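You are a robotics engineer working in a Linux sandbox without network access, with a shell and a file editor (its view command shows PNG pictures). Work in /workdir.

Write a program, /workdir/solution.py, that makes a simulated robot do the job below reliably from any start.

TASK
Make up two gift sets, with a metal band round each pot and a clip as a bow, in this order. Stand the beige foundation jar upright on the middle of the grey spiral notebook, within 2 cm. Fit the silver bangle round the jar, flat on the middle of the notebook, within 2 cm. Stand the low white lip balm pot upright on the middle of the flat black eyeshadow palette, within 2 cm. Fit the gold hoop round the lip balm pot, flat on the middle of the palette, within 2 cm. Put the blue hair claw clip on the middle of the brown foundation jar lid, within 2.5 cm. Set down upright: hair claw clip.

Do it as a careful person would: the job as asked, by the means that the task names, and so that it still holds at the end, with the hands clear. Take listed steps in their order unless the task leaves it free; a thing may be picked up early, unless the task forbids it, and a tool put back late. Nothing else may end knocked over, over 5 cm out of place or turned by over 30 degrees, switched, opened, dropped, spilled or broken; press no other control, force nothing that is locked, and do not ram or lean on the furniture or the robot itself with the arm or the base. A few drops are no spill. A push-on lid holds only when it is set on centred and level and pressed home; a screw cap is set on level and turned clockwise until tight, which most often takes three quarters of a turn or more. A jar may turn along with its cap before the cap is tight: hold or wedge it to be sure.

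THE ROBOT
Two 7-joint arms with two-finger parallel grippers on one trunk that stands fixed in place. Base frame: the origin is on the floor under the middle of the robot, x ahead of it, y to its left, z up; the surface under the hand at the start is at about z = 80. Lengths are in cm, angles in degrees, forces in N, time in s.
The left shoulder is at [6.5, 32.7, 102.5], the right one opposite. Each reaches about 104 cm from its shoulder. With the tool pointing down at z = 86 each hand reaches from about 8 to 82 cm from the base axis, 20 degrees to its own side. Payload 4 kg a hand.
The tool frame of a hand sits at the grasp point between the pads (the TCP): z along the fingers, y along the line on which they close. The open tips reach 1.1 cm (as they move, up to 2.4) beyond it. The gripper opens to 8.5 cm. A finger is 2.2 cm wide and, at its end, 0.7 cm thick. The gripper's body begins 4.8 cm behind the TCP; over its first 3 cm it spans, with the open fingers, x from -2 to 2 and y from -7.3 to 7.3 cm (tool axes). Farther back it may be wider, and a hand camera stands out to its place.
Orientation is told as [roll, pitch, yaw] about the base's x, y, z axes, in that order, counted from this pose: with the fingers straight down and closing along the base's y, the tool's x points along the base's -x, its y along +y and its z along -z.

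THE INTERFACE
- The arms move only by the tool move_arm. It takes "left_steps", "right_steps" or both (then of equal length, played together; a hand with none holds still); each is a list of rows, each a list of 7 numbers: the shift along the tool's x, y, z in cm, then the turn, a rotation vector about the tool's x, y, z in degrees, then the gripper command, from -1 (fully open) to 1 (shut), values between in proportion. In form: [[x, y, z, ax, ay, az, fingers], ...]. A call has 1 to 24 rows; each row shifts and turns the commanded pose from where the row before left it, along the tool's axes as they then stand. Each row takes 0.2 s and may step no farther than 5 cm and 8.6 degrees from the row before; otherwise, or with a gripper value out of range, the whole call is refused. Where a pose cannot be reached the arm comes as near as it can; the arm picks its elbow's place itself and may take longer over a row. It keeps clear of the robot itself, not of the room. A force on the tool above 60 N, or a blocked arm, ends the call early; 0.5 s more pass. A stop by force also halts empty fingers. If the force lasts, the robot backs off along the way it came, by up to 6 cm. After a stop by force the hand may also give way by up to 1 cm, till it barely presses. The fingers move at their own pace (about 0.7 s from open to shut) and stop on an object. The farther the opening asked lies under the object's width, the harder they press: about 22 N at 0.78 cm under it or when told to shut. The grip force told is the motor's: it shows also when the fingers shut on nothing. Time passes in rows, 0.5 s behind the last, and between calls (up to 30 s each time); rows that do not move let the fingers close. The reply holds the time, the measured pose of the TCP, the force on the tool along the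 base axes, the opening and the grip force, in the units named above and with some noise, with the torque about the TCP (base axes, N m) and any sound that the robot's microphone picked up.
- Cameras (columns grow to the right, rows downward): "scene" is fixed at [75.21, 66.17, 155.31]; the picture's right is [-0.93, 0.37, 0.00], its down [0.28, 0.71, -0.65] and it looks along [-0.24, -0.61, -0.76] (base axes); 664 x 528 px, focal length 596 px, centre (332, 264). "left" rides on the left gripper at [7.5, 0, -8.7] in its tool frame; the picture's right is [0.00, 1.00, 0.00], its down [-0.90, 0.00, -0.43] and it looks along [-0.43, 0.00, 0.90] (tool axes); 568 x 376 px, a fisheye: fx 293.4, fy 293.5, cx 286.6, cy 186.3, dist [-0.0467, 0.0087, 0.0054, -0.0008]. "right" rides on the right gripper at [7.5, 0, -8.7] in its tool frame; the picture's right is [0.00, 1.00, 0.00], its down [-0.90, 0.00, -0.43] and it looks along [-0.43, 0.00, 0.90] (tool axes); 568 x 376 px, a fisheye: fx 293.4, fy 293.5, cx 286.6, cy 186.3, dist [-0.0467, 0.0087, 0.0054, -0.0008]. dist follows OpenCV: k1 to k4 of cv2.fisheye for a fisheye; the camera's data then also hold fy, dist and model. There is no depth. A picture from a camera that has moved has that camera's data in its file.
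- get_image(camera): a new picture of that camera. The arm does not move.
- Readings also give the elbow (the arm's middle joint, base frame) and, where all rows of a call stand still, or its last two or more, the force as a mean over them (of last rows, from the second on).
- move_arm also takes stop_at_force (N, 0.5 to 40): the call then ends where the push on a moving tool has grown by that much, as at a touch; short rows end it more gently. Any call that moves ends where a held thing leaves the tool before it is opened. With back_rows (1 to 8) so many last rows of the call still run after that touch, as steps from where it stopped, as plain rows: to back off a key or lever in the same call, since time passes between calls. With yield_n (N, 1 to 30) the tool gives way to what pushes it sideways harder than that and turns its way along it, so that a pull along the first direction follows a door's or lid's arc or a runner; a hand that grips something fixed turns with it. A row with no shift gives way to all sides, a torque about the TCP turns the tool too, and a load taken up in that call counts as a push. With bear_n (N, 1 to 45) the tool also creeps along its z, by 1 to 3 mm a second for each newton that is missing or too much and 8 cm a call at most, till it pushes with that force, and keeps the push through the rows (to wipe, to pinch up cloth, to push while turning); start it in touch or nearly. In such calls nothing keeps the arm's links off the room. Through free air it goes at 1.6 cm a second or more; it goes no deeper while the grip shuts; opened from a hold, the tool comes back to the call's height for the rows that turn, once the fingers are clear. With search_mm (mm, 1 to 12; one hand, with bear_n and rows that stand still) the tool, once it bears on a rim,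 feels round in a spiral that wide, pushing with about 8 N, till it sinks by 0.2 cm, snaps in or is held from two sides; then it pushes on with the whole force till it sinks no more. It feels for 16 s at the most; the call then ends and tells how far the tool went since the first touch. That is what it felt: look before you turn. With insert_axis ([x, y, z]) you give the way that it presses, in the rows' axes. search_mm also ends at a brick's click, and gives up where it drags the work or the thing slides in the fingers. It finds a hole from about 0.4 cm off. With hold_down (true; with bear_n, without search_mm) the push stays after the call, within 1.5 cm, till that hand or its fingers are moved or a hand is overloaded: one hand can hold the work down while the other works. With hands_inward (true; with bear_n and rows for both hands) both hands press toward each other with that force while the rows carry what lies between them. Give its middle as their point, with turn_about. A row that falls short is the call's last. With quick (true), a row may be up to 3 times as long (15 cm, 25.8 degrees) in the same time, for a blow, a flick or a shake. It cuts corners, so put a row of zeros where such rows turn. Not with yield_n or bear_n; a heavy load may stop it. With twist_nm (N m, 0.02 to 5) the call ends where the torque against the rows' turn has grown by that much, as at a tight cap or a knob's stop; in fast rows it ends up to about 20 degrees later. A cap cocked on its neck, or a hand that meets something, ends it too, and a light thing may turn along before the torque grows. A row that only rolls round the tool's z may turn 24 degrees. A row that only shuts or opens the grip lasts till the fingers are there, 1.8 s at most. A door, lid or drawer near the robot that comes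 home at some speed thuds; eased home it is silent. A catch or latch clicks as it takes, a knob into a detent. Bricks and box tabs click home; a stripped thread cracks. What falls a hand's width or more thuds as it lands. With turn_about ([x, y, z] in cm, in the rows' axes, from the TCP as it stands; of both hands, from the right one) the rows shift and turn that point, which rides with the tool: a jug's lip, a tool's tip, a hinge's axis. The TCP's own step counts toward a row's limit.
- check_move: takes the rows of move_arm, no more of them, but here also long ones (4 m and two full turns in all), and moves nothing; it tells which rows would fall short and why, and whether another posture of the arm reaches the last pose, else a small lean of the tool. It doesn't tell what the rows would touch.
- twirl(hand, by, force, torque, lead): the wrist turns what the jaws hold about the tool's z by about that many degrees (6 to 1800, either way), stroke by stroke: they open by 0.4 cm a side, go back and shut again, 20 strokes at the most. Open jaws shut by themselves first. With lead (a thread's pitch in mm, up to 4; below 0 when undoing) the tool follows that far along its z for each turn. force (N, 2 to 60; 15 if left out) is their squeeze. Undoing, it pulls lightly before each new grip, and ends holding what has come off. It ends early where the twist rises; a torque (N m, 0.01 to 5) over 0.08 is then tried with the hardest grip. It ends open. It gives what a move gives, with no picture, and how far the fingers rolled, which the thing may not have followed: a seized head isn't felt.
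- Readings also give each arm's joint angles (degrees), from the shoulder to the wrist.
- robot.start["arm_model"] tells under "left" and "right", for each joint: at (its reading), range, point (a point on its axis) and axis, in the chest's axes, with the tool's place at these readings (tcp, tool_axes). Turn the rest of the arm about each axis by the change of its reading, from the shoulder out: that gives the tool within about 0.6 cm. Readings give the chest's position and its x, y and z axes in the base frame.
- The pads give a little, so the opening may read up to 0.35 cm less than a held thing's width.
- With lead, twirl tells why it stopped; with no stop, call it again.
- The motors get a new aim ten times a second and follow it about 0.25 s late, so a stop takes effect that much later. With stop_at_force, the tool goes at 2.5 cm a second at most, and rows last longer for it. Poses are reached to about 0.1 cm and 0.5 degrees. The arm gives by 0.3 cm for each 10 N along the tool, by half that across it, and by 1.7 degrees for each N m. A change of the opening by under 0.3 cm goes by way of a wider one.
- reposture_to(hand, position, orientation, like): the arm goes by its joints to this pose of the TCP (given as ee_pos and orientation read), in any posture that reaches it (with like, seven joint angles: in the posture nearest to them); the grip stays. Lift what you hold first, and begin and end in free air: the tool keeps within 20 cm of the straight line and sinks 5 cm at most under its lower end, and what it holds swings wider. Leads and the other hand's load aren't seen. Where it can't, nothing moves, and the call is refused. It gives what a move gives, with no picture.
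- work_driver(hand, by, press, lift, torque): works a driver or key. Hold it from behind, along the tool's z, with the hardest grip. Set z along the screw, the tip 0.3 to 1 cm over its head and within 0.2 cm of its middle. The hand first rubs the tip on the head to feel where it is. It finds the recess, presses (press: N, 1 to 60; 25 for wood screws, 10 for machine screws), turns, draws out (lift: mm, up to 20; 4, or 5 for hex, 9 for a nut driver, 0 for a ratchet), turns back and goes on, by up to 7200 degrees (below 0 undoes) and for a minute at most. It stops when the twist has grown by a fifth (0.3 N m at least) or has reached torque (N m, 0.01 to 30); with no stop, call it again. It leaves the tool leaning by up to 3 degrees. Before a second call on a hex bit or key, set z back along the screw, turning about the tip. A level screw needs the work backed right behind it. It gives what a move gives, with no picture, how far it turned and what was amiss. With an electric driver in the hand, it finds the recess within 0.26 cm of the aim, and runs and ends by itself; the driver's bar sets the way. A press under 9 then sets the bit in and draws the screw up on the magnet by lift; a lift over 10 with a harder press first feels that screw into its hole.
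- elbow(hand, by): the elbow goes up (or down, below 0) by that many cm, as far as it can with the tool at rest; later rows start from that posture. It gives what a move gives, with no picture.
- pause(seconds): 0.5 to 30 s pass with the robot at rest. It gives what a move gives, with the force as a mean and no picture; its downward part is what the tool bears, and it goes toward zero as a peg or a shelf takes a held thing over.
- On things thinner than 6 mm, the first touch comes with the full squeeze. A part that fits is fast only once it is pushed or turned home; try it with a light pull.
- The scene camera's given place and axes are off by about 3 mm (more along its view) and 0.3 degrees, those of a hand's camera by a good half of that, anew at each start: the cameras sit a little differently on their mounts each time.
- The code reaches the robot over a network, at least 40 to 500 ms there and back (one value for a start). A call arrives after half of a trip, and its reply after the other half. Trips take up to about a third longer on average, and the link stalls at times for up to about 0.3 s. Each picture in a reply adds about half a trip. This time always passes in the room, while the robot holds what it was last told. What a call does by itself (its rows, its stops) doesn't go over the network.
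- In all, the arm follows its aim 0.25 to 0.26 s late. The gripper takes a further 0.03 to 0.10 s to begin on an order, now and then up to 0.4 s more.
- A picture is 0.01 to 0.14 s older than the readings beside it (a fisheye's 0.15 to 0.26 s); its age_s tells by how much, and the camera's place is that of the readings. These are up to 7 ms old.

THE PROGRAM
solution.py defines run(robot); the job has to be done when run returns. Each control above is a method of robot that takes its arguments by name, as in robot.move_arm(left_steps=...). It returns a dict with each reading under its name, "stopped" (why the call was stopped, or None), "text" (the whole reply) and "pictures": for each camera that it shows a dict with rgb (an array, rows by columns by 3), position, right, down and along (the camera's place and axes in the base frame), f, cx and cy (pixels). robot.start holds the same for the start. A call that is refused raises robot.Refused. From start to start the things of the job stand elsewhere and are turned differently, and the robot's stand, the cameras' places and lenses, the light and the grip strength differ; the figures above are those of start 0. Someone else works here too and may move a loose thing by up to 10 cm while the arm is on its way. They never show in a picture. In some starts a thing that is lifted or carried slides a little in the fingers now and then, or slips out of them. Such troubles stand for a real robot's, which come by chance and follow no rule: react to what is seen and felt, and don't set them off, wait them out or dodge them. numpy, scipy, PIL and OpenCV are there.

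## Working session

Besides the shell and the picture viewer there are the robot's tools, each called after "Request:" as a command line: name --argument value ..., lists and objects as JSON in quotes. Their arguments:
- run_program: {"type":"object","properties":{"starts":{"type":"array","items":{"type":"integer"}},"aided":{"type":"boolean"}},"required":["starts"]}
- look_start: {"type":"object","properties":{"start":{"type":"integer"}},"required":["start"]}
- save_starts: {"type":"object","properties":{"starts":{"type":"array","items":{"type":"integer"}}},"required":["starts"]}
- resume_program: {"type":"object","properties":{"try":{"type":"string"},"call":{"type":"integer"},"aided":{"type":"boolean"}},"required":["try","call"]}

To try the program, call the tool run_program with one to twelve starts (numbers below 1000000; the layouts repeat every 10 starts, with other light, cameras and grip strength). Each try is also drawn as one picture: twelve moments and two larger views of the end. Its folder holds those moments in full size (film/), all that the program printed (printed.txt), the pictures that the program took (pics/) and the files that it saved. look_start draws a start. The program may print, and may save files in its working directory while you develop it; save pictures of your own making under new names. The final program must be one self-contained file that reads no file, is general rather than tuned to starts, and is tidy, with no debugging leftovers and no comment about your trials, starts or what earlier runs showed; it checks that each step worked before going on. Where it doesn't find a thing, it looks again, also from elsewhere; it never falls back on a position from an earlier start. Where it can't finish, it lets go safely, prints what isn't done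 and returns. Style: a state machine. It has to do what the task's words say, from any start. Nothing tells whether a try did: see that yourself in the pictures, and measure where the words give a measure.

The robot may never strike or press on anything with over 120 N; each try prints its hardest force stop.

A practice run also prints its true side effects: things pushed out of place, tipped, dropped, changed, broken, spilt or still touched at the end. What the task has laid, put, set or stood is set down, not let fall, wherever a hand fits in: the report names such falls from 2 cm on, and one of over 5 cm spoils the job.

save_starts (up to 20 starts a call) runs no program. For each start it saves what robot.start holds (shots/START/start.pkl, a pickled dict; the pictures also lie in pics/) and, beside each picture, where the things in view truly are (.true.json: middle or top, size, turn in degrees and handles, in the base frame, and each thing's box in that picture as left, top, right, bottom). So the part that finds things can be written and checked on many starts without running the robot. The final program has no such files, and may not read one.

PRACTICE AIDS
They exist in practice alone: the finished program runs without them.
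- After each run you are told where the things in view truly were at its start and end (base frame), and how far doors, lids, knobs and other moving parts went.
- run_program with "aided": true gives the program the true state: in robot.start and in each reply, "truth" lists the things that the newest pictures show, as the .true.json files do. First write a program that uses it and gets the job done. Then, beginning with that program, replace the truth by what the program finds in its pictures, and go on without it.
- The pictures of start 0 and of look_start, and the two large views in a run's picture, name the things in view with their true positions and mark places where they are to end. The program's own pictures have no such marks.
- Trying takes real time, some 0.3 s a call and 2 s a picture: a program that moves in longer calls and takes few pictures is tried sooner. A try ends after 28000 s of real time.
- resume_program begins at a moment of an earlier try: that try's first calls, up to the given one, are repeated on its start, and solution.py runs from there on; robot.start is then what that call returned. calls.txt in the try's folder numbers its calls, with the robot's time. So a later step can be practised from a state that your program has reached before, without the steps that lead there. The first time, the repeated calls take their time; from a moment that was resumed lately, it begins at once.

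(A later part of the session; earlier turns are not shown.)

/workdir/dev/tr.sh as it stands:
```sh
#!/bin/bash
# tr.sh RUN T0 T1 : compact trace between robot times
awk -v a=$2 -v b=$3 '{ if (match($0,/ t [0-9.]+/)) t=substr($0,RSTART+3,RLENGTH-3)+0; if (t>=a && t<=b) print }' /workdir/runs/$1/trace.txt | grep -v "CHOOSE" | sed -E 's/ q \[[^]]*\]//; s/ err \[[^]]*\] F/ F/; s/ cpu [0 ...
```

View /workdir/runs/023_start116/film.png

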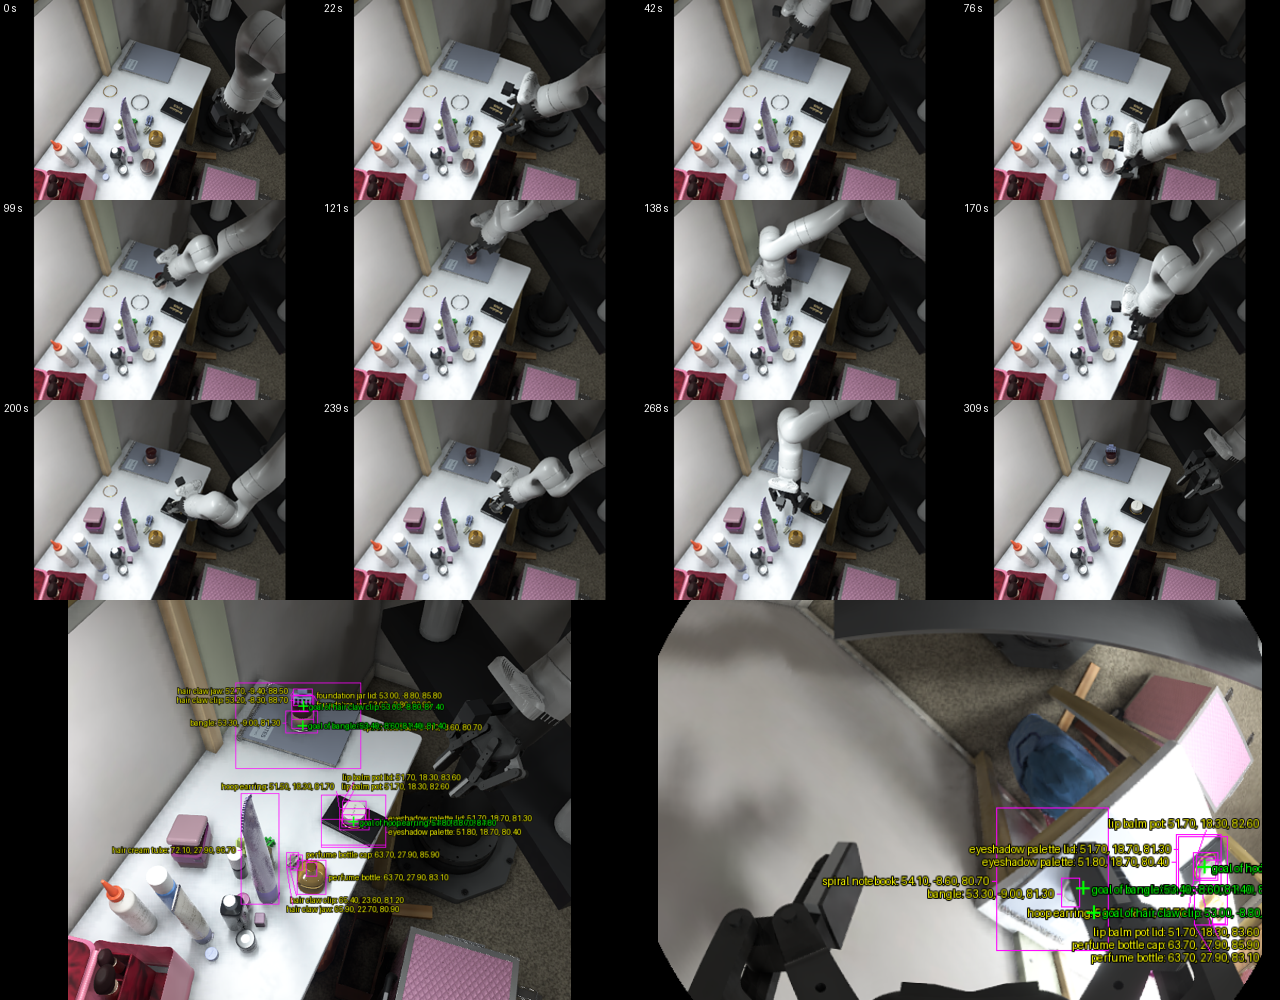

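Request:
run_program --starts '[120,121,122,123,124,125,126,127,128,129]' --aided false

```text
start 120: the program ran to its end; ended at 286 s after 161 calls; force stops 0; side effects: none; picture: runs/024_start120/film.png
truly, at the start (base frame, cm): foundation jar middle [73.5, 33.9, 82.8], turned -120.0 degrees; spiral notebook middle [48.5, -1.7, 80.7], turned -135.0 degrees; bangle middle [63.3, 7.4, 80.2], turned -65.0 degrees; lip balm pot middle [71.6, 29.3, 81.1], turned -125.0 degrees; eyeshadow palette middle [54.9, 15.9, 80.4], turned 67.0 degrees; hoop earring middle [72.7, 2.1, 80.2], turned -64.0 degrees; hair claw clip middle [66.5, 16.6, 81.6], turned -125.0 degrees; foundation jar lid middle [73.5, 33.9, 84.7], turned -120.0 degrees; notebook cover middle [49.2, -1.8, 81.0], turned to -0.0 degrees (shut 0.0, open 180.0); perfume bottle cap middle [67.2, 24.4, 85.9], turned -120.0 degrees; perfume bottle middle [67.2, 24.4, 83.1], turned -120.0 degrees; hair cream tube middle [75.7, 24.4, 96.7], turned -117.0 degrees; lip balm pot lid middle [71.6, 29.3, 82.1], turned -125.0 degrees; eyeshadow palette lid middle [55.0, 15.9, 81.3], turned to -0.0 degrees (shut 0.0, open 120.0); hair claw clip middle [68.9, 20.1, 81.2], turned -147.0 degrees; hair claw jaw middle [69.4, 19.2, 80.9], turned to -0.0 degrees (shut 0.0, open 50.0)
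truly, at the end (base frame, cm): foundation jar middle [49.3, -2.0, 83.9], turned -168.0 degrees; spiral notebook middle [48.5, -1.7, 80.7], turned -135.0 degrees; bangle middle [49.2, -2.0, 81.3], turned -64.0 degrees; lip balm pot middle [54.9, 16.0, 82.6], turned -124.0 degrees; eyeshadow palette middle [54.9, 15.9, 80.4], turned 67.0 degrees; hoop earring middle [54.9, 15.9, 81.7], turned -63.0 degrees; hair claw clip middle [49.2, -1.2, 88.7], turned 167.0 degrees; foundation jar lid middle [49.3, -2.0, 85.8], turned -168.0 degrees; lip balm pot lid middle [54.9, 16.0, 83.6], turned -124.0 degrees; eyeshadow palette lid middle [55.0, 15.9, 81.3], turned to -0.0 degrees (shut 0.0, open 120.0); perfume bottle cap middle [67.2, 24.4, 85.9], turned -120.0 degrees; perfume bottle middle [67.2, 24.4, 83.1], turned -120.0 degrees; hair cream tube middle [75.7, 24.4, 96.7], turned -117.0 degrees; hair claw jaw middle [48.8, -2.5, 88.5], turned to -0.0 degrees (shut 0.0, open 50.0); hair claw clip middle [68.9, 20.1, 81.2], turned -147.0 degrees; hair claw jaw middle [69.4, 19.2, 80.9], turned to -0.0 degrees (shut 0.0, open 50.0)
truly, parts that move: notebook cover turns from 0 (shut) to 180 (open) degrees: -0 at the start, -0 to -0 on the way, -0 at the end; eyeshadow palette lid turns from 0 (shut) to 120 (open) degrees: -0 at the start, -0 to -0 on the way, -0 at the end; hair claw jaw turns from 0 (shut) to 50 (open) degrees: -0 at the start, -0 to -0 on the way, -0 at the end; hair claw jaw turns from 0 (shut) to 50 (open) degrees: -0 at the start, -0 to -0 on the way, -0 at the end; hair claw jaw turns from 0 (shut) to 50 (open) degrees: -0 at the start, -0 to -0 on the way, -0 at the end; hair claw jaw turns from 0 (shut) to 50 (open) degrees: -0 at the start,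 -0 to -0 on the way, -0 at the end; trinket box lid turns from 0 (shut) to 110 (open) degrees: 21.8 at the start, 21.8 to 21.8 on the way, 21.8 at the end; hair cream tube flip lid turns from 0 (shut) to 150 (open) degrees: -0 at the start, -0 to -0 on the way, -0 at the end
[clip 286s] Both gift sets are made up.

start 121: the program ran to its end; ended at 366 s after 179 calls; force stops 0; side effects: none; picture: runs/024_start121/film.png
truly, at the start (base frame, cm): foundation jar middle [77.0, 37.4, 82.8], turned -120.0 degrees; spiral notebook middle [54.4, 1.8, 80.7], turned -139.0 degrees; bangle middle [82.3, 0.7, 80.2], turned 25.0 degrees; lip balm pot middle [75.1, 32.8, 81.1], turned -125.0 degrees; eyeshadow palette middle [59.0, 21.6, 80.4], turned -135.0 degrees; hoop earring middle [74.8, 9.9, 80.2], turned -29.0 degrees; hair claw clip middle [70.1, 20.1, 81.6], turned -125.0 degrees; foundation jar lid middle [77.0, 37.4, 84.7], turned -120.0 degrees; notebook cover middle [55.1, 1.6, 81.0], turned to -0.0 degrees (shut 0.0, open 180.0); eyeshadow palette lid middle [59.0, 21.6, 81.3], turned to -0.0 degrees (shut 0.0, open 120.0); perfume bottle cap middle [70.7, 28.0, 85.9], turned -120.0 degrees; perfume bottle middle [70.7, 28.0, 83.1], turned -120.0 degrees; hair cream tube middle [79.2, 27.9, 96.7], turned -117.0 degrees; lip balm pot lid middle [75.1, 32.8, 82.1], turned -125.0 degrees; hair claw clip middle [72.4, 23.6, 81.2], turned -147.0 degrees; hair claw jaw middle [71.1, 19.4, 81.4], turned to -0.0 degrees (shut 0.0, open 50.0)
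truly, at the end (base frame, cm): foundation jar middle [55.7, 1.4, 83.9], turned -164.0 degrees; spiral notebook middle [54.4, 1.8, 80.7], turned -139.0 degrees; bangle middle [55.7, 1.3, 81.3], turned 7.0 degrees; lip balm pot middle [58.9, 21.3, 82.6], turned -128.0 degrees; eyeshadow palette middle [59.0, 21.6, 80.4], turned -135.0 degrees; hoop earring middle [58.8, 21.5, 81.7], turned -25.0 degrees; hair claw clip middle [55.4, 2.0, 88.7], turned 178.0 degrees; foundation jar lid middle [55.7, 1.4, 85.8], turned -164.0 degrees; lip balm pot lid middle [58.9, 21.3, 83.6], turned -128.0 degrees; eyeshadow palette lid middle [59.0, 21.6, 81.3], turned to -0.0 degrees (shut 0.0, open 120.0); perfume bottle cap middle [70.7, 28.0, 85.9], turned -120.0 degrees; hair claw jaw middle [55.3, 0.7, 88.5], turned to -0.0 degrees (shut 0.0, open 50.0); perfume bottle middle [70.7, 28.0, 83.1], turned -120.0 degrees; hair cream tube middle [79.2, 27.9, 96.7], turned -117.0 degrees; hair claw clip middle [72.4, 23.6, 81.2], turned -147.0 degrees; notebook cover middle [55.1, 1.6, 81.0], turned to -0.0 degrees (shut 0.0, open 180.0)
truly, parts that move: notebook cover turns from 0 (shut) to 180 (open) degrees: -0 at the start, -0 to -0 on the way, -0 at the end; eyeshadow palette lid turns from 0 (shut) to 120 (open) degrees: -0 at the start, -0 to -0 on the way, -0 at the end; hair claw jaw turns from 0 (shut) to 50 (open) degrees: -0 at the start, -0 to -0 on the way, -0 at the end; hair claw jaw turns from 0 (shut) to 50 (open) degrees: -0 at the start, -0 to -0 on the way, -0 at the end; hair claw jaw turns from 0 (shut) to 50 (open) degrees: -0 at the start, -0 to -0 on the way, -0 at the end; hair claw jaw turns from 0 (shut) to 50 (open) degrees: -0 at the start, -0 to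 -0 on the way, -0 at the end; hair claw jaw turns from 0 (shut) to 50 (open) degrees: -0 at the start, -0 to -0 on the way, -0 at the end; trinket box lid turns from 0 (shut) to 110 (open) degrees: 21.8 at the start, 21.8 to 21.8 on the way, 21.8 at the end
[hoop 231s] Setback in APPROACH: the hoop is no longer where it was
[clip 365s] Both gift sets are made up.

start 122: the program ran to its end; ended at 417 s after 202 calls; force stops 0; side effects: none; picture: runs/024_start122/film.png
truly, at the start (base frame, cm): foundation jar middle [77.0, 30.3, 82.8], turned -120.0 degrees; spiral notebook middle [52.0, -5.2, 80.7], turned -135.0 degrees; bangle middle [71.0, 3.4, 80.2], turned 124.0 degrees; lip balm pot middle [75.1, 25.7, 81.1], turned -125.0 degrees; eyeshadow palette middle [57.6, 9.8, 80.4], turned -46.0 degrees; hoop earring middle [80.5, -0.9, 80.2], turned 22.0 degrees; hair claw clip middle [70.1, 13.1, 81.6], turned -125.0 degrees; foundation jar lid middle [77.0, 30.3, 84.7], turned -120.0 degrees; notebook cover middle [52.7, -5.3, 81.0], turned to -0.0 degrees (shut 0.0, open 180.0); perfume bottle cap middle [70.7, 20.9, 85.9], turned -120.0 degrees; eyeshadow palette lid middle [57.6, 9.8, 81.3], turned to -0.0 degrees (shut 0.0, open 120.0); hair cream tube middle [79.2, 20.8, 96.7], turned -117.0 degrees; perfume bottle middle [70.7, 20.9, 83.1], turned -120.0 degrees; lip balm pot lid middle [75.1, 25.7, 82.1], turned -125.0 degrees; hair claw clip middle [72.4, 16.5, 81.2], turned -147.0 degrees; hair claw jaw middle [71.1, 12.3, 81.4], turned to -0.0 degrees (shut 0.0, open 50.0)
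truly, at the end (base frame, cm): foundation jar middle [52.9, -5.6, 83.9], turned -105.0 degrees; spiral notebook middle [52.0, -5.2, 80.7], turned -135.0 degrees; bangle middle [52.9, -5.6, 81.3], turned 125.0 degrees; lip balm pot middle [57.7, 9.7, 82.6], turned -125.0 degrees; eyeshadow palette middle [57.6, 9.8, 80.4], turned -46.0 degrees; hoop earring middle [57.6, 9.7, 81.7], turned 44.0 degrees; hair claw clip middle [53.0, -4.8, 88.7], turned 171.0 degrees; foundation jar lid middle [52.9, -5.6, 85.8], turned -105.0 degrees; lip balm pot lid middle [57.7, 9.7, 83.6], turned -125.0 degrees; eyeshadow palette lid middle [57.6, 9.8, 81.3], turned to -0.0 degrees (shut 0.0, open 120.0); perfume bottle cap middle [70.7, 20.9, 85.9], turned -120.0 degrees; hair claw jaw middle [52.8, -6.1, 88.5], turned to -0.0 degrees (shut 0.0, open 50.0); perfume bottle middle [70.7, 20.9, 83.1], turned -120.0 degrees; hair cream tube middle [79.2, 20.8, 96.7], turned -117.0 degrees; hair claw clip middle [72.4, 16.5, 81.2], turned -147.0 degrees; notebook cover middle [52.7, -5.3, 81.0], turned to -0.0 degrees (shut 0.0, open 180.0)
truly, parts that move: notebook cover turns from 0 (shut) to 180 (open) degrees: -0 at the start, -0 to -0 on the way, -0 at the end; eyeshadow palette lid turns from 0 (shut) to 120 (open) degrees: -0 at the start, -0 to -0 on the way, -0 at the end; hair claw jaw turns from 0 (shut) to 50 (open) degrees: -0 at the start, -0 to -0 on the way, -0 at the end; hair claw jaw turns from 0 (shut) to 50 (open) degrees: -0 at the start, -0 to -0 on the way, -0 at the end; hair claw jaw turns from 0 (shut) to 50 (open) degrees: -0 at the start, -0 to -0 on the way, -0 at the end; hair claw jaw turns from 0 (shut) to 50 (open) degrees: -0 at the start, -0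 to -0 on the way, -0 at the end; hair claw jaw turns from 0 (shut) to 50 (open) degrees: -0 at the start, -0 to -0 on the way, -0 at the end; trinket box lid turns from 0 (shut) to 110 (open) degrees: 21.8 at the start, 21.8 to 21.8 on the way, 21.8 at the end
[bangle 136s] Setback in APPROACH: the bangle is no longer where it was
[hoop 291s] Setback in CARRY: stopped in row 16 (left hand): the held thing left the tool; the commanded pose is now the measured one
[clip 417s] Both gift sets are made up.

start 123: the program ran to its end; ended at 449 s after 223 calls; force stops 0; side effects: none; picture: runs/024_start123/film.png
truly, at the start (base frame, cm): foundation jar middle [73.5, 33.9, 82.8], turned -120.0 degrees; spiral notebook middle [54.3, -7.5, 80.7], turned 48.0 degrees; bangle middle [60.5, 8.9, 80.2], turned 22.0 degrees; lip balm pot middle [71.6, 29.3, 81.1], turned -125.0 degrees; eyeshadow palette middle [55.5, 18.0, 80.4], turned -135.0 degrees; hoop earring middle [74.5, -0.4, 80.2], turned 15.0 degrees; hair claw clip middle [66.6, 16.6, 81.6], turned -125.0 degrees; foundation jar lid middle [73.5, 33.9, 84.7], turned -120.0 degrees; notebook cover middle [53.6, -7.4, 81.0], turned to -0.0 degrees (shut 0.0, open 180.0); perfume bottle cap middle [67.2, 24.4, 85.9], turned -120.0 degrees; eyeshadow palette lid middle [55.5, 18.0, 81.3], turned to -0.0 degrees (shut 0.0, open 120.0); hair cream tube middle [75.7, 24.4, 96.7], turned -117.0 degrees; perfume bottle middle [67.2, 24.4, 83.1], turned -120.0 degrees; lip balm pot lid middle [71.6, 29.3, 82.1], turned -125.0 degrees; hair claw clip middle [68.9, 20.0, 81.2], turned -147.0 degrees; hair claw jaw middle [67.6, 15.8, 81.4], turned to -0.0 degrees (shut 0.0, open 50.0)
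truly, at the end (base frame, cm): foundation jar middle [53.3, -7.2, 83.9], turned -165.0 degrees; spiral notebook middle [54.3, -7.5, 80.7], turned 48.0 degrees; bangle middle [53.2, -7.0, 81.3], turned 20.0 degrees; lip balm pot middle [55.4, 18.0, 82.6], turned -127.0 degrees; eyeshadow palette middle [55.5, 18.0, 80.4], turned -135.0 degrees; hoop earring middle [55.3, 17.9, 81.7], turned -7.0 degrees; hair claw clip middle [53.5, -6.6, 88.7], turned 165.0 degrees; foundation jar lid middle [53.3, -7.2, 85.8], turned -165.0 degrees; lip balm pot lid middle [55.4, 18.0, 83.6], turned -127.0 degrees; eyeshadow palette lid middle [55.5, 18.0, 81.3], turned to -0.0 degrees (shut 0.0, open 120.0); perfume bottle cap middle [67.2, 24.4, 85.9], turned -120.0 degrees; perfume bottle middle [67.2, 24.4, 83.1], turned -120.0 degrees; hair cream tube middle [75.7, 24.4, 96.7], turned -117.0 degrees; hair claw jaw middle [53.1, -7.9, 88.5], turned to -0.0 degrees (shut 0.0, open 50.0); hair claw clip middle [68.9, 20.0, 81.2], turned -147.0 degrees; hair claw jaw middle [69.4, 19.1, 80.9], turned to -0.0 degrees (shut 0.0, open 50.0)
truly, parts that move: notebook cover turns from 0 (shut) to 180 (open) degrees: -0 at the start, -0 to -0 on the way, -0 at the end; eyeshadow palette lid turns from 0 (shut) to 120 (open) degrees: -0 at the start, -0 to -0 on the way, -0 at the end; hair claw jaw turns from 0 (shut) to 50 (open) degrees: -0 at the start, -0 to -0 on the way, -0 at the end; hair claw jaw turns from 0 (shut) to 50 (open) degrees: -0 at the start, -0 to -0 on the way, -0 at the end; hair claw jaw turns from 0 (shut) to 50 (open) degrees: -0 at the start, -0 to -0 on the way, -0 at the end; hair claw jaw turns from 0 (shut) to 50 (open) degrees: -0 at the start, -0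 to -0 on the way, -0 at the end; hair claw jaw turns from 0 (shut) to 50 (open) degrees: -0 at the start, -0 to -0 on the way, -0 at the end; trinket box lid turns from 0 (shut) to 110 (open) degrees: 21.8 at the start, 21.8 to 21.8 on the way, 21.8 at the end
[hoop 224s] Setback in APPROACH: the hoop is no longer where it was
[hoop 274s] Setback in SLIDE_OUT: stopped in row 11 (left hand): the force on the tool changed by as much as was asked; the commanded pose now
[hoop 320s] Setback in CARRY: stopped in row 12 (left hand): the held thing left the tool; the commanded pose is now the measured one
[clip 449s] Both gift sets are made up.

start 124: the program ran to its end; ended at 337 s after 185 calls; force stops 0; side effects: none; picture: runs/024_start124/film.png
truly, at the start (base frame, cm): foundation jar middle [77.0, 30.3, 82.8], turned -120.0 degrees; spiral notebook middle [61.4, -14.3, 80.7], turned 132.0 degrees; bangle middle [65.8, 4.9, 80.2], turned -135.0 degrees; eyeshadow palette middle [61.1, 13.4, 80.4], turned -139.0 degrees; hoop earring middle [78.7, -1.8, 80.2], turned -32.0 degrees; hair claw clip middle [70.1, 13.1, 81.6], turned -125.0 degrees; foundation jar lid middle [77.0, 30.3, 84.7], turned -120.0 degrees; notebook cover middle [61.2, -15.0, 81.0], turned to -0.0 degrees (shut 0.0, open 180.0); eyeshadow palette lid middle [61.1, 13.5, 81.3], turned to -0.0 degrees (shut 0.0, open 120.0); hair claw jaw middle [71.1, 12.3, 81.4], turned to -0.0 degrees (shut 0.0, open 50.0)
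truly, at the end (base frame, cm): foundation jar middle [61.3, -15.5, 83.9], turned -121.0 degrees; spiral notebook middle [61.4, -14.3, 80.7], turned 132.0 degrees; bangle middle [61.1, -15.5, 81.3], turned -165.0 degrees; lip balm pot middle [61.1, 13.4, 82.6], turned -124.0 degrees; eyeshadow palette middle [61.1, 13.4, 80.4], turned -139.0 degrees; hoop earring middle [60.9, 13.5, 81.7], turned -5.0 degrees; hair claw clip middle [61.6, -14.9, 88.7], turned 160.0 degrees; foundation jar lid middle [61.3, -15.5, 85.8], turned -121.0 degrees; lip balm pot lid middle [61.1, 13.4, 83.6], turned -124.0 degrees; eyeshadow palette lid middle [61.1, 13.5, 81.3], turned to -0.0 degrees (shut 0.0, open 120.0); perfume bottle cap middle [70.7, 20.9, 85.9], turned -120.0 degrees; perfume bottle middle [70.7, 20.9, 83.1], turned -120.0 degrees; hair claw jaw middle [61.1, -16.1, 88.5], turned to -0.0 degrees (shut 0.0, open 50.0); hair cream tube middle [79.2, 20.8, 96.7], turned -117.0 degrees; hair claw clip middle [72.4, 16.5, 81.2], turned -147.0 degrees; hair claw jaw middle [73.0, 15.6, 80.9], turned to -0.0 degrees (shut 0.0, open 50.0)
truly, parts that move: notebook cover turns from 0 (shut) to 180 (open) degrees: -0 at the start, -0 to -0 on the way, -0 at the end; eyeshadow palette lid turns from 0 (shut) to 120 (open) degrees: -0 at the start, -0 to -0 on the way, -0 at the end; hair claw jaw turns from 0 (shut) to 50 (open) degrees: -0 at the start, -0 to -0 on the way, -0 at the end; hair claw jaw turns from 0 (shut) to 50 (open) degrees: -0 at the start, -0 to -0 on the way, -0 at the end; hair claw jaw turns from 0 (shut) to 50 (open) degrees: -0 at the start, -0 to -0 on the way, -0 at the end; hair claw jaw turns from 0 (shut) to 50 (open) degrees: -0 at the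 start, -0 to -0 on the way, -0 at the end; hair claw jaw turns from 0 (shut) to 50 (open) degrees: -0 at the start, -0 to -0 on the way, -0 at the end; trinket box lid turns from 0 (shut) to 110 (open) degrees: 21.8 at the start, 21.8 to 21.8 on the way, 21.8 at the end
[bangle 125s] Setback in APPROACH: the bangle is no longer where it was
[clip 337s] Both gift sets are made up.

start 125: the program ran to its end; ended at 673 s after 305 calls; force stops 0; side effects: none; picture: runs/024_start125/film.png
truly, at the start (base frame, cm): foundation jar middle [73.5, 33.9, 82.8], turned -120.0 degrees; spiral notebook middle [48.5, -1.7, 80.7], turned -135.0 degrees; bangle middle [60.6, 7.4, 80.2], turned 61.0 degrees; lip balm pot middle [71.6, 29.3, 81.1], turned -125.0 degrees; eyeshadow palette middle [55.5, 18.0, 80.4], turned -135.0 degrees; hoop earring middle [74.6, -4.9, 80.2], turned -166.0 degrees; hair claw clip middle [66.5, 16.6, 81.6], turned -125.0 degrees; foundation jar lid middle [73.5, 33.9, 84.7], turned -120.0 degrees; notebook cover middle [49.2, -1.8, 81.0], turned to -0.0 degrees (shut 0.0, open 180.0); eyeshadow palette lid middle [55.5, 18.1, 81.3], turned to -0.0 degrees (shut 0.0, open 120.0); perfume bottle cap middle [67.2, 24.4, 85.9], turned -120.0 degrees; hair cream tube middle [75.7, 24.4, 96.7], turned -117.0 degrees; perfume bottle middle [67.2, 24.4, 83.1], turned -120.0 degrees; lip balm pot lid middle [71.6, 29.3, 82.1], turned -125.0 degrees; hair claw clip middle [68.9, 20.1, 81.2], turned -147.0 degrees; hair claw jaw middle [67.6, 15.9, 81.4], turned to -0.0 degrees (shut 0.0, open 50.0)
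truly, at the end (base frame, cm): foundation jar middle [49.6, -1.9, 83.9], turned -104.0 degrees; spiral notebook middle [48.5, -1.7, 80.7], turned -135.0 degrees; bangle middle [49.5, -1.9, 81.3], turned 53.0 degrees; lip balm pot middle [55.6, 17.9, 82.6], turned -127.0 degrees; eyeshadow palette middle [55.5, 18.0, 80.4], turned -135.0 degrees; hoop earring middle [55.6, 18.2, 81.7], turned 167.0 degrees; hair claw clip middle [49.8, -1.0, 88.7], turned 171.0 degrees; foundation jar lid middle [49.6, -1.9, 85.8], turned -104.0 degrees; lip balm pot lid middle [55.6, 17.9, 83.6], turned -127.0 degrees; eyeshadow palette lid middle [55.5, 18.1, 81.3], turned to -0.0 degrees (shut 0.0, open 120.0); perfume bottle cap middle [67.2, 24.4, 85.9], turned -120.0 degrees; perfume bottle middle [67.2, 24.4, 83.1], turned -120.0 degrees; hair cream tube middle [75.7, 24.4, 96.7], turned -117.0 degrees; hair claw jaw middle [49.6, -2.3, 88.5], turned to -0.0 degrees (shut 0.0, open 50.0); hair claw clip middle [68.9, 20.1, 81.2], turned -147.0 degrees; hair claw jaw middle [69.4, 19.2, 80.9], turned to -0.0 degrees (shut 0.0, open 50.0)
truly, parts that move: notebook cover turns from 0 (shut) to 180 (open) degrees: -0 at the start, -0 to -0 on the way, -0 at the end; eyeshadow palette lid turns from 0 (shut) to 120 (open) degrees: -0 at the start, -0 to -0 on the way, -0 at the end; hair claw jaw turns from 0 (shut) to 50 (open) degrees: -0 at the start, -0 to -0 on the way, -0 at the end; hair claw jaw turns from 0 (shut) to 50 (open) degrees: -0 at the start, -0 to -0 on the way, -0 at the end; hair claw jaw turns from 0 (shut) to 50 (open) degrees: -0 at the start, -0 to -0 on the way, -0 at the end; hair claw jaw turns from 0 (shut) to 50 (open) degrees: -0 at the start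, -0 to -0 on the way, -0 at the end; hair claw jaw turns from 0 (shut) to 50 (open) degrees: -0 at the start, -0 to -0 on the way, -0 at the end; trinket box lid turns from 0 (shut) to 110 (open) degrees: 21.8 at the start, 21.8 to 21.8 on the way, 21.8 at the end
[bangle 152s] Setback in PUT: stopped in row 9 (left hand): the held thing left the tool; the commanded pose is now the measured one
[bangle 195s] Setback in APPROACH: the bangle is no longer where it was
[bangle 266s] Setback in APPROACH: the bangle is no longer where it was
[bangle 308s] Setback in APPROACH: the bangle is no longer where it was
[bangle 372s] Setback in CARRY: stopped in row 7 (left hand): the held thing left the tool; the commanded pose is now the measured one
[bangle 412s] Setback in APPROACH: the bangle is no longer where it was
[bangle 485s] Setback in APPROACH: the bangle is no longer where it was
[bangle 527s] Setback in APPROACH: the bangle is no longer where it was
[clip 673s] Not done: fit the bangle round the jar.

start 126: the program ran to its end; ended at 613 s after 302 calls; force stops 0; side effects: none; picture: runs/024_start126/film.png
truly, at the start (base frame, cm): foundation jar middle [69.9, 37.4, 82.8], turned -120.0 degrees; spiral notebook middle [54.1, -8.6, 80.7], turned 50.0 degrees; bangle middle [64.3, 10.0, 80.2], turned -8.0 degrees; lip balm pot middle [68.0, 32.8, 81.1], turned -125.0 degrees; eyeshadow palette middle [51.8, 18.7, 80.4], turned -49.0 degrees; hoop earring middle [74.5, 0.6, 80.2], turned 141.0 degrees; hair claw clip middle [63.0, 20.1, 81.6], turned -125.0 degrees; foundation jar lid middle [69.9, 37.4, 84.7], turned -120.0 degrees; perfume bottle cap middle [63.6, 28.0, 85.9], turned -120.0 degrees; hair cream tube middle [72.1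, 27.9, 96.7], turned -117.0 degrees; perfume bottle middle [63.6, 28.0, 83.1], turned -120.0 degrees; lip balm pot lid middle [68.0, 32.8, 82.1], turned -125.0 degrees; eyeshadow palette lid middle [51.7, 18.7, 81.3], turned to -0.0 degrees (shut 0.0, open 120.0); lipstick cap middle [70.3, 22.5, 85.0], turned -115.0 degrees; hair claw clip middle [65.4, 23.6, 81.2], turned -147.0 degrees; cologne bottle cap middle [78.4, 30.7, 90.2], turned -115.0 degrees
truly, at the end (base frame, cm): foundation jar middle [53.2, -8.6, 83.9], turned -167.0 degrees; spiral notebook middle [54.1, -8.6, 80.7], turned 50.0 degrees; bangle middle [53.2, -8.6, 81.3], turned -32.0 degrees; lip balm pot middle [52.0, 18.7, 82.6], turned -126.0 degrees; eyeshadow palette middle [51.7, 18.7, 80.4], turned -49.0 degrees; hoop earring middle [52.0, 18.7, 81.7], turned 69.0 degrees; hair claw clip middle [53.5, -8.0, 88.7], turned 159.0 degrees; foundation jar lid middle [53.2, -8.6, 85.8], turned -167.0 degrees; lip balm pot lid middle [52.0, 18.7, 83.6], turned -126.0 degrees; eyeshadow palette lid middle [51.7, 18.7, 81.3], turned to -0.0 degrees (shut 0.0, open 120.0); perfume bottle cap middle [63.6, 28.0, 85.9], turned -120.0 degrees; hair cream tube middle [72.1, 27.9, 96.7], turned -117.0 degrees; perfume bottle middle [63.6, 28.0, 83.1], turned -120.0 degrees; hair claw clip middle [65.4, 23.6, 81.2], turned -147.0 degrees; hair claw jaw middle [52.9, -9.1, 88.5], turned to -0.0 degrees (shut 0.0, open 50.0); hair claw jaw middle [65.9, 22.7, 80.9], turned to -0.0 degrees (shut 0.0, open 50.0)
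truly, parts that move: eyeshadow palette lid turns from 0 (shut) to 120 (open) degrees: -0 at the start, -0 to -0 on the way, -0 at the end; hair claw jaw turns from 0 (shut) to 50 (open) degrees: -0 at the start, -0 to -0 on the way, -0 at the end; hair claw jaw turns from 0 (shut) to 50 (open) degrees: -0 at the start, -0 to -0 on the way, -0 at the end; hair claw jaw turns from 0 (shut) to 50 (open) degrees: -0 at the start, -0 to -0 on the way, -0 at the end; notebook cover turns from 0 (shut) to 180 (open) degrees: -0 at the start, -0 to -0 on the way, -0 at the end; hair claw jaw turns from 0 (shut) to 50 (open) degrees: -0 at the start, -0 to -0 on the way, -0 at the end; hair claw jaw turns from 0 (shut) to 50 (open) degrees: -0 at the start, -0 to -0 on the way, -0 at the end; trinket box lid turns from 0 (shut) to 110 (open) degrees: 21.8 at the start, 21.8 to 21.8 on the way, 21.8 at the end
[bangle 139s] Setback in APPROACH: the bangle is no longer where it was
[bangle 206s] Setback in PUT: stopped in row 1 (left hand): the held thing left the tool; the commanded pose is now the measured one
[bangle 256s] Setback in CARRY: stopped in row 4 (left hand): the held thing left the tool; the commanded pose is now the measured one
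[hoop 428s] Setback in CARRY: stopped in row 17 (left hand): the held thing left the tool; the commanded pose is now the measured one
[clip 613s] Both gift sets are made up.

start 127: the program ran to its end; ended at 364 s after 178 calls; force stops 0; side effects: none; picture: runs/024_start127/film.png
truly, at the start (base frame, cm): foundation jar middle [77.0, 37.4, 82.8], turned -120.0 degrees; spiral notebook middle [52.0, 1.9, 80.7], turned -135.0 degrees; bangle middle [76.9, -2.6, 80.2], turned 167.0 degrees; lip balm pot middle [75.1, 32.8, 81.1], turned -125.0 degrees; eyeshadow palette middle [59.3, 19.8, 80.4], turned 35.0 degrees; hoop earring middle [66.5, 12.5, 80.2], turned 96.0 degrees; hair claw clip middle [70.1, 20.2, 81.6], turned -125.0 degrees; foundation jar lid middle [77.0, 37.4, 84.7], turned -120.0 degrees; notebook cover middle [52.7, 1.7, 81.0], turned to -0.0 degrees (shut 0.0, open 180.0); eyeshadow palette lid middle [59.3, 19.8, 81.3], turned to -0.0 degrees (shut 0.0, open 120.0); perfume bottle cap middle [70.7, 28.0, 85.9], turned -120.0 degrees; perfume bottle middle [70.7, 28.0, 83.1], turned -120.0 degrees; hair cream tube middle [79.2, 27.9, 96.7], turned -117.0 degrees; lip balm pot lid middle [75.1, 32.8, 82.1], turned -125.0 degrees; hair claw clip middle [72.4, 23.6, 81.2], turned -147.0 degrees; hair claw jaw middle [71.1, 19.4, 81.4], turned to -0.0 degrees (shut 0.0, open 50.0)
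truly, at the end (base frame, cm): foundation jar middle [52.6, 1.9, 83.9], turned -168.0 degrees; spiral notebook middle [52.0, 1.9, 80.7], turned -135.0 degrees; bangle middle [52.4, 2.2, 81.3], turned 155.0 degrees; lip balm pot middle [59.2, 20.0, 82.6], turned -124.0 degrees; eyeshadow palette middle [59.3, 19.8, 80.4], turned 35.0 degrees; hoop earring middle [58.9, 20.0, 81.7], turned 95.0 degrees; hair claw clip middle [52.6, 2.5, 88.7], turned 167.0 degrees; foundation jar lid middle [52.6, 1.9, 85.8], turned -168.0 degrees; lip balm pot lid middle [59.2, 20.0, 83.6], turned -124.0 degrees; eyeshadow palette lid middle [59.3, 19.8, 81.3], turned to -0.0 degrees (shut 0.0, open 120.0); hair claw jaw middle [52.2, 1.3, 88.5], turned to -0.0 degrees (shut 0.0, open 50.0); perfume bottle cap middle [70.7, 28.0, 85.9], turned -120.0 degrees; perfume bottle middle [70.7, 28.0, 83.1], turned -120.0 degrees; hair cream tube middle [79.2, 27.9, 96.7], turned -117.0 degrees; notebook cover middle [52.7, 1.7, 81.0], turned to -0.0 degrees (shut 0.0, open 180.0); hair claw clip middle [72.4, 23.6, 81.2], turned -147.0 degrees
truly, parts that move: notebook cover turns from 0 (shut) to 180 (open) degrees: -0 at the start, -0 to -0 on the way, -0 at the end; eyeshadow palette lid turns from 0 (shut) to 120 (open) degrees: -0 at the start, -0 to -0 on the way, -0 at the end; hair claw jaw turns from 0 (shut) to 50 (open) degrees: -0 at the start, -0 to -0 on the way, -0 at the end; hair claw jaw turns from 0 (shut) to 50 (open) degrees: -0 at the start, -0 to -0 on the way, -0 at the end; hair claw jaw turns from 0 (shut) to 50 (open) degrees: -0 at the start, -0 to -0 on the way, -0 at the end; hair claw jaw turns from 0 (shut) to 50 (open) degrees: -0 at the start, -0 to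 -0 on the way, -0 at the end; hair claw jaw turns from 0 (shut) to 50 (open) degrees: -0 at the start, -0 to -0 on the way, -0 at the end; trinket box lid turns from 0 (shut) to 110 (open) degrees: 21.8 at the start, 21.8 to 21.8 on the way, 21.8 at the end
[clip 364s] Both gift sets are made up.

start 128: the program ran to its end; ended at 359 s after 186 calls; force stops 0; side effects: none; picture: runs/024_start128/film.png
truly, at the start (base frame, cm): foundation jar middle [73.5, 33.9, 82.8], turned -120.0 degrees; spiral notebook middle [48.5, -1.7, 80.7], turned -135.0 degrees; bangle middle [69.7, -7.1, 80.2], turned -26.0 degrees; lip balm pot middle [71.6, 29.3, 81.1], turned -125.0 degrees; eyeshadow palette middle [55.5, 18.0, 80.4], turned -135.0 degrees; hoop earring middle [77.3, -0.8, 80.2], turned -175.0 degrees; hair claw clip middle [66.6, 16.6, 81.6], turned -125.0 degrees; foundation jar lid middle [73.5, 33.9, 84.7], turned -120.0 degrees; notebook cover middle [49.2, -1.8, 81.0], turned to -0.0 degrees (shut 0.0, open 180.0); eyeshadow palette lid middle [55.5, 18.0, 81.3], turned to -0.0 degrees (shut 0.0, open 120.0); perfume bottle cap middle [67.2, 24.4, 85.9], turned -120.0 degrees; hair cream tube middle [75.7, 24.4, 96.7], turned -117.0 degrees; perfume bottle middle [67.2, 24.4, 83.1], turned -120.0 degrees; lip balm pot lid middle [71.6, 29.3, 82.1], turned -125.0 degrees; hair claw clip middle [68.9, 20.0, 81.2], turned -147.0 degrees; hair claw jaw middle [67.6, 15.8, 81.4], turned to -0.0 degrees (shut 0.0, open 50.0)
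truly, at the end (base frame, cm): foundation jar middle [49.7, -2.1, 83.9], turned -104.0 degrees; spiral notebook middle [48.5, -1.7, 80.7], turned -135.0 degrees; bangle middle [49.7, -1.9, 81.3], turned -24.0 degrees; lip balm pot middle [55.7, 18.1, 82.6], turned -126.0 degrees; eyeshadow palette middle [55.5, 18.0, 80.4], turned -135.0 degrees; hoop earring middle [55.7, 18.2, 81.7], turned -141.0 degrees; hair claw clip middle [49.7, -1.4, 88.7], turned 172.0 degrees; foundation jar lid middle [49.7, -2.1, 85.8], turned -104.0 degrees; lip balm pot lid middle [55.7, 18.1, 83.6], turned -126.0 degrees; eyeshadow palette lid middle [55.5, 18.0, 81.3], turned to -0.0 degrees (shut 0.0, open 120.0); perfume bottle cap middle [67.2, 24.4, 85.9], turned -120.0 degrees; perfume bottle middle [67.2, 24.4, 83.1], turned -120.0 degrees; hair cream tube middle [75.7, 24.4, 96.7], turned -117.0 degrees; hair claw jaw middle [49.5, -2.7, 88.5], turned to -0.0 degrees (shut 0.0, open 50.0); hair claw clip middle [68.9, 20.0, 81.2], turned -147.0 degrees; hair claw jaw middle [69.4, 19.1, 80.9], turned to -0.0 degrees (shut 0.0, open 50.0)
truly, parts that move: notebook cover turns from 0 (shut) to 180 (open) degrees: -0 at the start, -0 to -0 on the way, -0 at the end; eyeshadow palette lid turns from 0 (shut) to 120 (open) degrees: -0 at the start, -0 to -0 on the way, -0 at the end; hair claw jaw turns from 0 (shut) to 50 (open) degrees: -0 at the start, -0 to -0 on the way, -0 at the end; hair claw jaw turns from 0 (shut) to 50 (open) degrees: -0 at the start, -0 to -0 on the way, -0 at the end; hair claw jaw turns from 0 (shut) to 50 (open) degrees: -0 at the start, -0 to -0 on the way, -0 at the end; hair claw jaw turns from 0 (shut) to 50 (open) degrees: -0 at the start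, -0 to -0 on the way, -0 at the end; hair claw jaw turns from 0 (shut) to 50 (open) degrees: -0 at the start, -0 to -0 on the way, -0 at the end; trinket box lid turns from 0 (shut) to 110 (open) degrees: 21.8 at the start, 21.8 to 21.8 on the way, 21.8 at the end
[hoop 230s] Setback in CARRY: stopped in row 14 (left hand): the held thing left the tool; the commanded pose is now the measured one
[clip 358s] Both gift sets are made up.

start 129: the program ran to its end; ended at 356 s after 177 calls; force stops 0; side effects: none; picture: runs/024_start129/film.png
truly, at the start (base frame, cm): foundation jar middle [73.5, 33.9, 82.8], turned -120.0 degrees; spiral notebook middle [56.8, -9.9, 80.7], turned 131.0 degrees; bangle middle [66.7, 5.4, 80.2], turned 53.0 degrees; lip balm pot middle [71.6, 29.3, 81.1], turned -125.0 degrees; eyeshadow palette middle [55.5, 18.0, 80.4], turned -135.0 degrees; hoop earring middle [75.6, -2.6, 80.2], turned 5.0 degrees; hair claw clip middle [66.6, 16.6, 81.6], turned -125.0 degrees; foundation jar lid middle [73.5, 33.9, 84.7], turned -120.0 degrees; notebook cover middle [56.6, -10.6, 81.0], turned to -0.0 degrees (shut 0.0, open 180.0); perfume bottle cap middle [67.2, 24.4, 85.9], turned -120.0 degrees; eyeshadow palette lid middle [55.5, 18.0, 81.3], turned to -0.0 degrees (shut 0.0, open 120.0); hair cream tube middle [75.7, 24.4, 96.7], turned -117.0 degrees; perfume bottle middle [67.2, 24.4, 83.1], turned -120.0 degrees; lip balm pot lid middle [71.6, 29.3, 82.1], turned -125.0 degrees; hair claw clip middle [68.9, 20.0, 81.2], turned -147.0 degrees; hair claw jaw middle [67.6, 15.8, 81.4], turned to -0.0 degrees (shut 0.0, open 50.0)
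truly, at the end (base frame, cm): foundation jar middle [56.9, -10.9, 83.9], turned -161.0 degrees; spiral notebook middle [56.8, -9.9, 80.7], turned 131.0 degrees; bangle middle [57.0, -10.9, 81.3], turned 55.0 degrees; lip balm pot middle [55.8, 18.1, 82.6], turned -127.0 degrees; eyeshadow palette middle [55.5, 18.0, 80.4], turned -135.0 degrees; hoop earring middle [55.5, 18.1, 81.7], turned -11.0 degrees; hair claw clip middle [57.1, -10.2, 88.7], turned 165.0 degrees; foundation jar lid middle [56.9, -10.9, 85.8], turned -161.0 degrees; lip balm pot lid middle [55.8, 18.1, 83.6], turned -127.0 degrees; eyeshadow palette lid middle [55.5, 18.0, 81.3], turned to -0.0 degrees (shut 0.0, open 120.0); perfume bottle cap middle [67.2, 24.4, 85.9], turned -120.0 degrees; perfume bottle middle [67.2, 24.4, 83.1], turned -120.0 degrees; hair cream tube middle [75.7, 24.4, 96.7], turned -117.0 degrees; hair claw jaw middle [56.7, -11.5, 88.5], turned to -0.0 degrees (shut 0.0, open 50.0); hair claw clip middle [68.9, 20.0, 81.2], turned -147.0 degrees; hair claw jaw middle [69.4, 19.1, 80.9], turned to -0.0 degrees (shut 0.0, open 50.0)
truly, parts that move: notebook cover turns from 0 (shut) to 180 (open) degrees: -0 at the start, -0 to -0 on the way, -0 at the end; eyeshadow palette lid turns from 0 (shut) to 120 (open) degrees: -0 at the start, -0 to -0 on the way, -0 at the end; hair claw jaw turns from 0 (shut) to 50 (open) degrees: -0 at the start, -0 to -0 on the way, -0 at the end; hair claw jaw turns from 0 (shut) to 50 (open) degrees: -0 at the start, -0 to -0 on the way, -0 at the end; hair claw jaw turns from 0 (shut) to 50 (open) degrees: -0 at the start, -0 to -0 on the way, -0 at the end; hair claw jaw turns from 0 (shut) to 50 (open) degrees: -0 at the start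, -0 to -0 on the way, -0 at the end; trinket box lid turns from 0 (shut) to 110 (open) degrees: 21.8 at the start, 21.8 to 21.8 on the way, 21.8 at the end; hair claw jaw turns from 0 (shut) to 50 (open) degrees: -0 at the start, -0 to -0 on the way, -0 at the end
[clip 356s] Both gift sets are made up.
```

```bash
cd /workdir/dev; ./tr.sh 024_start125 128 420 150 | grep -v "^  mv" | head -120
```

```text
  pic 12
  see bangle OK 0.73 [60.52, 7.55, 80.0] yaw 0 lean 0 
== APPROACH bangle t 129.6
  grasp bangle [60.52, 7.55, 81.08] h17 t0 cost 0.17 yaw 62
  pic 13
  see bangle OK 0.42 [60.52, 7.5, 80.0] yaw 62 lean 0 
== GRIP bangle t 136.4
== CARRY bangle t 141.0
== AIM bangle t 146.5
  pic 14
  band [0.05, -0.1, 1.6] tilt 0.0 true 
  see foundation jar OK 0.91 [49.53, -1.87, 81.1] yaw 16 lean 0 
== PUT bangle t 147.7
!! Setback in PUT: STOP9 the held thing left the tool; the commanded pose is now the measured one
== RECOVER bangle t 152.3
== FIND bangle t 154.9
  pic 15
  pic 16
  pic 17
  see spiral notebook OK 0.56 [49.28, -1.94, 80.0] yaw 135 lean 0 
  see foundation jar OK 0.72 [49.58, -1.82, 81.1] yaw 16 lean 0 
  see bangle OK 0.53 [49.55, -1.87, 81.1] yaw 0 lean 0 
== APPROACH bangle t 173.9
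  grasp bangle [49.55, -1.67, 82.62] h-89 t35 cost 1.40 yaw 46
  pic 18
!! Setback in APPROACH: the bangle is no longer where it was
== RECOVER bangle t 195.0
== FIND bangle t 198.7
  swing [3, 21, 0, 79, 0, 80, -4]
  pic 19
  pic 20
  pic 21
  see spiral notebook OK 0.53 [49.48, -1.94, 80.0] yaw 135 lean 0 
  see foundation jar OK 0.69 [49.58, -1.77, 81.1] yaw 16 lean 0 
  see bangle OK 0.52 [49.66, -1.75, 81.1] yaw 0 lean 0 
== APPROACH bangle t 244.8
  grasp bangle [49.62, -1.41, 82.64] h-83 t40 cost 1.66 yaw 232
  pic 22
!! Setback in APPROACH: the bangle is no longer where it was
== RECOVER bangle t 265.7
== FIND bangle t 269.4
  pic 23
  pic 24
  pic 25
  see spiral notebook OK 0.52 [49.48, -1.94, 80.0] yaw 135 lean 0 
  see foundation jar OK 0.68 [49.58, -1.77, 81.1] yaw 16 lean 0 
  see bangle OK 0.52 [49.66, -1.8, 81.1] yaw 0 lean 0 
== APPROACH bangle t 289.1
  grasp bangle [49.62, -1.45, 82.64] h-83 t40 cost 1.68 yaw 232
  pic 26
!! Setback in APPROACH: the bangle is no longer where it was
== RECOVER bangle t 307.7
== FIND bangle t 311.3
  pic 27
  pic 28
  pic 29
  see spiral notebook OK 0.51 [49.48, -1.94, 80.0] yaw 135 lean 0 
  see foundation jar OK 0.66 [49.53, -1.77, 81.1] yaw 16 lean 0 
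  see bangle OK 0.52 [49.66, -1.85, 81.1] yaw 0 lean 0 
== APPROACH bangle t 330.8
  grasp bangle [49.78, -1.53, 82.64] h-111 t40 cost 1.68 yaw 54
  pic 30
== GRIP bangle t 350.6
== GRIP bangle t 358.1
== GRIP bangle t 365.0
== CARRY bangle t 369.0
!! Setback in CARRY: STOP7 the held thing left the tool; the commanded pose is now the measured one
== RECOVER bangle t 371.8
== FIND bangle t 374.3
  pic 31
  pic 32
  pic 33
  see spiral notebook OK 0.51 [49.33, -1.79, 80.0] yaw 135 lean 0 
  see foundation jar OK 0.70 [49.58, -1.77, 81.1] yaw 16 lean 0 
  see bangle OK 0.50 [49.36, -1.64, 81.1] yaw 0 lean 0 
== APPROACH bangle t 393.5
  grasp bangle [49.17, -1.35, 82.64] h-57 t40 cost 1.52 yaw 318
  pic 34
!! Setback in APPROACH: the bangle is no longer where it was
== RECOVER bangle t 411.5
== FIND bangle t 415.8
```

```bash
cd /workdir/dev; ./tr.sh 024_start125 140 156 170; echo; ./tr.sh 024_start125 420 560 150 | grep -v "^  mv" | head -60
```

```text
  mv 1  t 141.0 [60.48, 7.45, 81.6] h17 t0 F [-1.6, 1.1, 7.8] w 7.19 31.7  
== CARRY bangle t 141.0
  mv 3  t 142.9 [60.44, 7.41, 84.19] h17 t0 F [-0.2, 0.1, -0.8] w 7.19 32.2  
  mv 10  t 145.6 [49.46, -1.76, 90.22] h16 t0 F [0.4, 0.1, -0.4] w 7.19 31.8  
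  mv 1  t 146.5 [49.45, -1.8, 90.7] h16 t-0 F [0.3, 0.3, -0.2] w 7.19 31.3  
== AIM bangle t 146.5
  pic 14
  band [0.05, -0.1, 1.6] tilt 0.0 true 
  see foundation jar OK 0.91 [49.53, -1.87, 81.1] yaw 16 lean 0 
== PUT bangle t 147.7
  mv 1  t 149.9 [49.51, -1.99, 90.68] h16 t-0 F [0.0, -0.3, -0.9] w 7.19 31.6  
  mv 15 s3 t 152.3 [49.5, -2.0, 87.63] h16 t-0 F [-0.3, 0.2, -0.6] w 5.92 0.0 STOP9 the held thing left the tool; the commanded pose is now the measured o 
!! Setback in PUT: STOP9 the held thing left the tool; the commanded pose is now the measured one
== RECOVER bangle t 152.3
  mv 4  t 154.9 [49.57, -2.03, 91.92] h16 t-0 F [0.5, -0.1, -0.9] w 5.92 0.0  
== FIND bangle t 154.9

  pic 35
  swing [3, 21, -1, 79, 0, 79, -4]
  pic 36
  pic 37
  see spiral notebook OK 0.49 [49.53, -1.94, 80.0] yaw 135 lean 0 
  see foundation jar OK 0.67 [49.58, -1.77, 81.1] yaw 16 lean 0 
  see bangle OK 0.52 [49.41, -1.61, 81.1] yaw 0 lean 0 
== APPROACH bangle t 464.0
  grasp bangle [49.36, -1.42, 82.62] h-75 t35 cost 1.32 yaw 240
  pic 38
!! Setback in APPROACH: the bangle is no longer where it was
== RECOVER bangle t 484.6
== FIND bangle t 488.3
  pic 39
  pic 40
  pic 41
  see spiral notebook OK 0.53 [49.38, -1.79, 80.0] yaw 135 lean 0 
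  see foundation jar OK 0.75 [49.58, -1.77, 81.1] yaw 16 lean 0 
  see bangle OK 0.49 [49.29, -1.52, 81.1] yaw 0 lean 0 
== APPROACH bangle t 508.4
  grasp bangle [49.26, -1.18, 82.64] h-85 t40 cost 1.29 yaw 320
  pic 42
!! Setback in APPROACH: the bangle is no longer where it was
== RECOVER bangle t 526.9
== FIND lip balm pot t 530.5
  pic 43
  see lip balm pot OK 0.46 [71.42, 29.4, 80.0] yaw 0 lean 0 
== APPROACH lip balm pot t 540.1
  grasp lip balm pot [71.37, 30.06, 82.74] h-85 t38 cost 1.05 yaw 0
  pic 44
  see lip balm pot OK 0.61 [71.52, 29.55, 80.0] yaw 0 lean 0 
== GRIP lip balm pot t 547.0
== CARRY lip balm pot t 551.4
== AIM lip balm pot t 558.0
  pic 45
  see eyeshadow palette OK 0.53 [55.58, 18.21, 80.0] yaw 44 lean 0 
== PUT lip balm pot t 559.2
```

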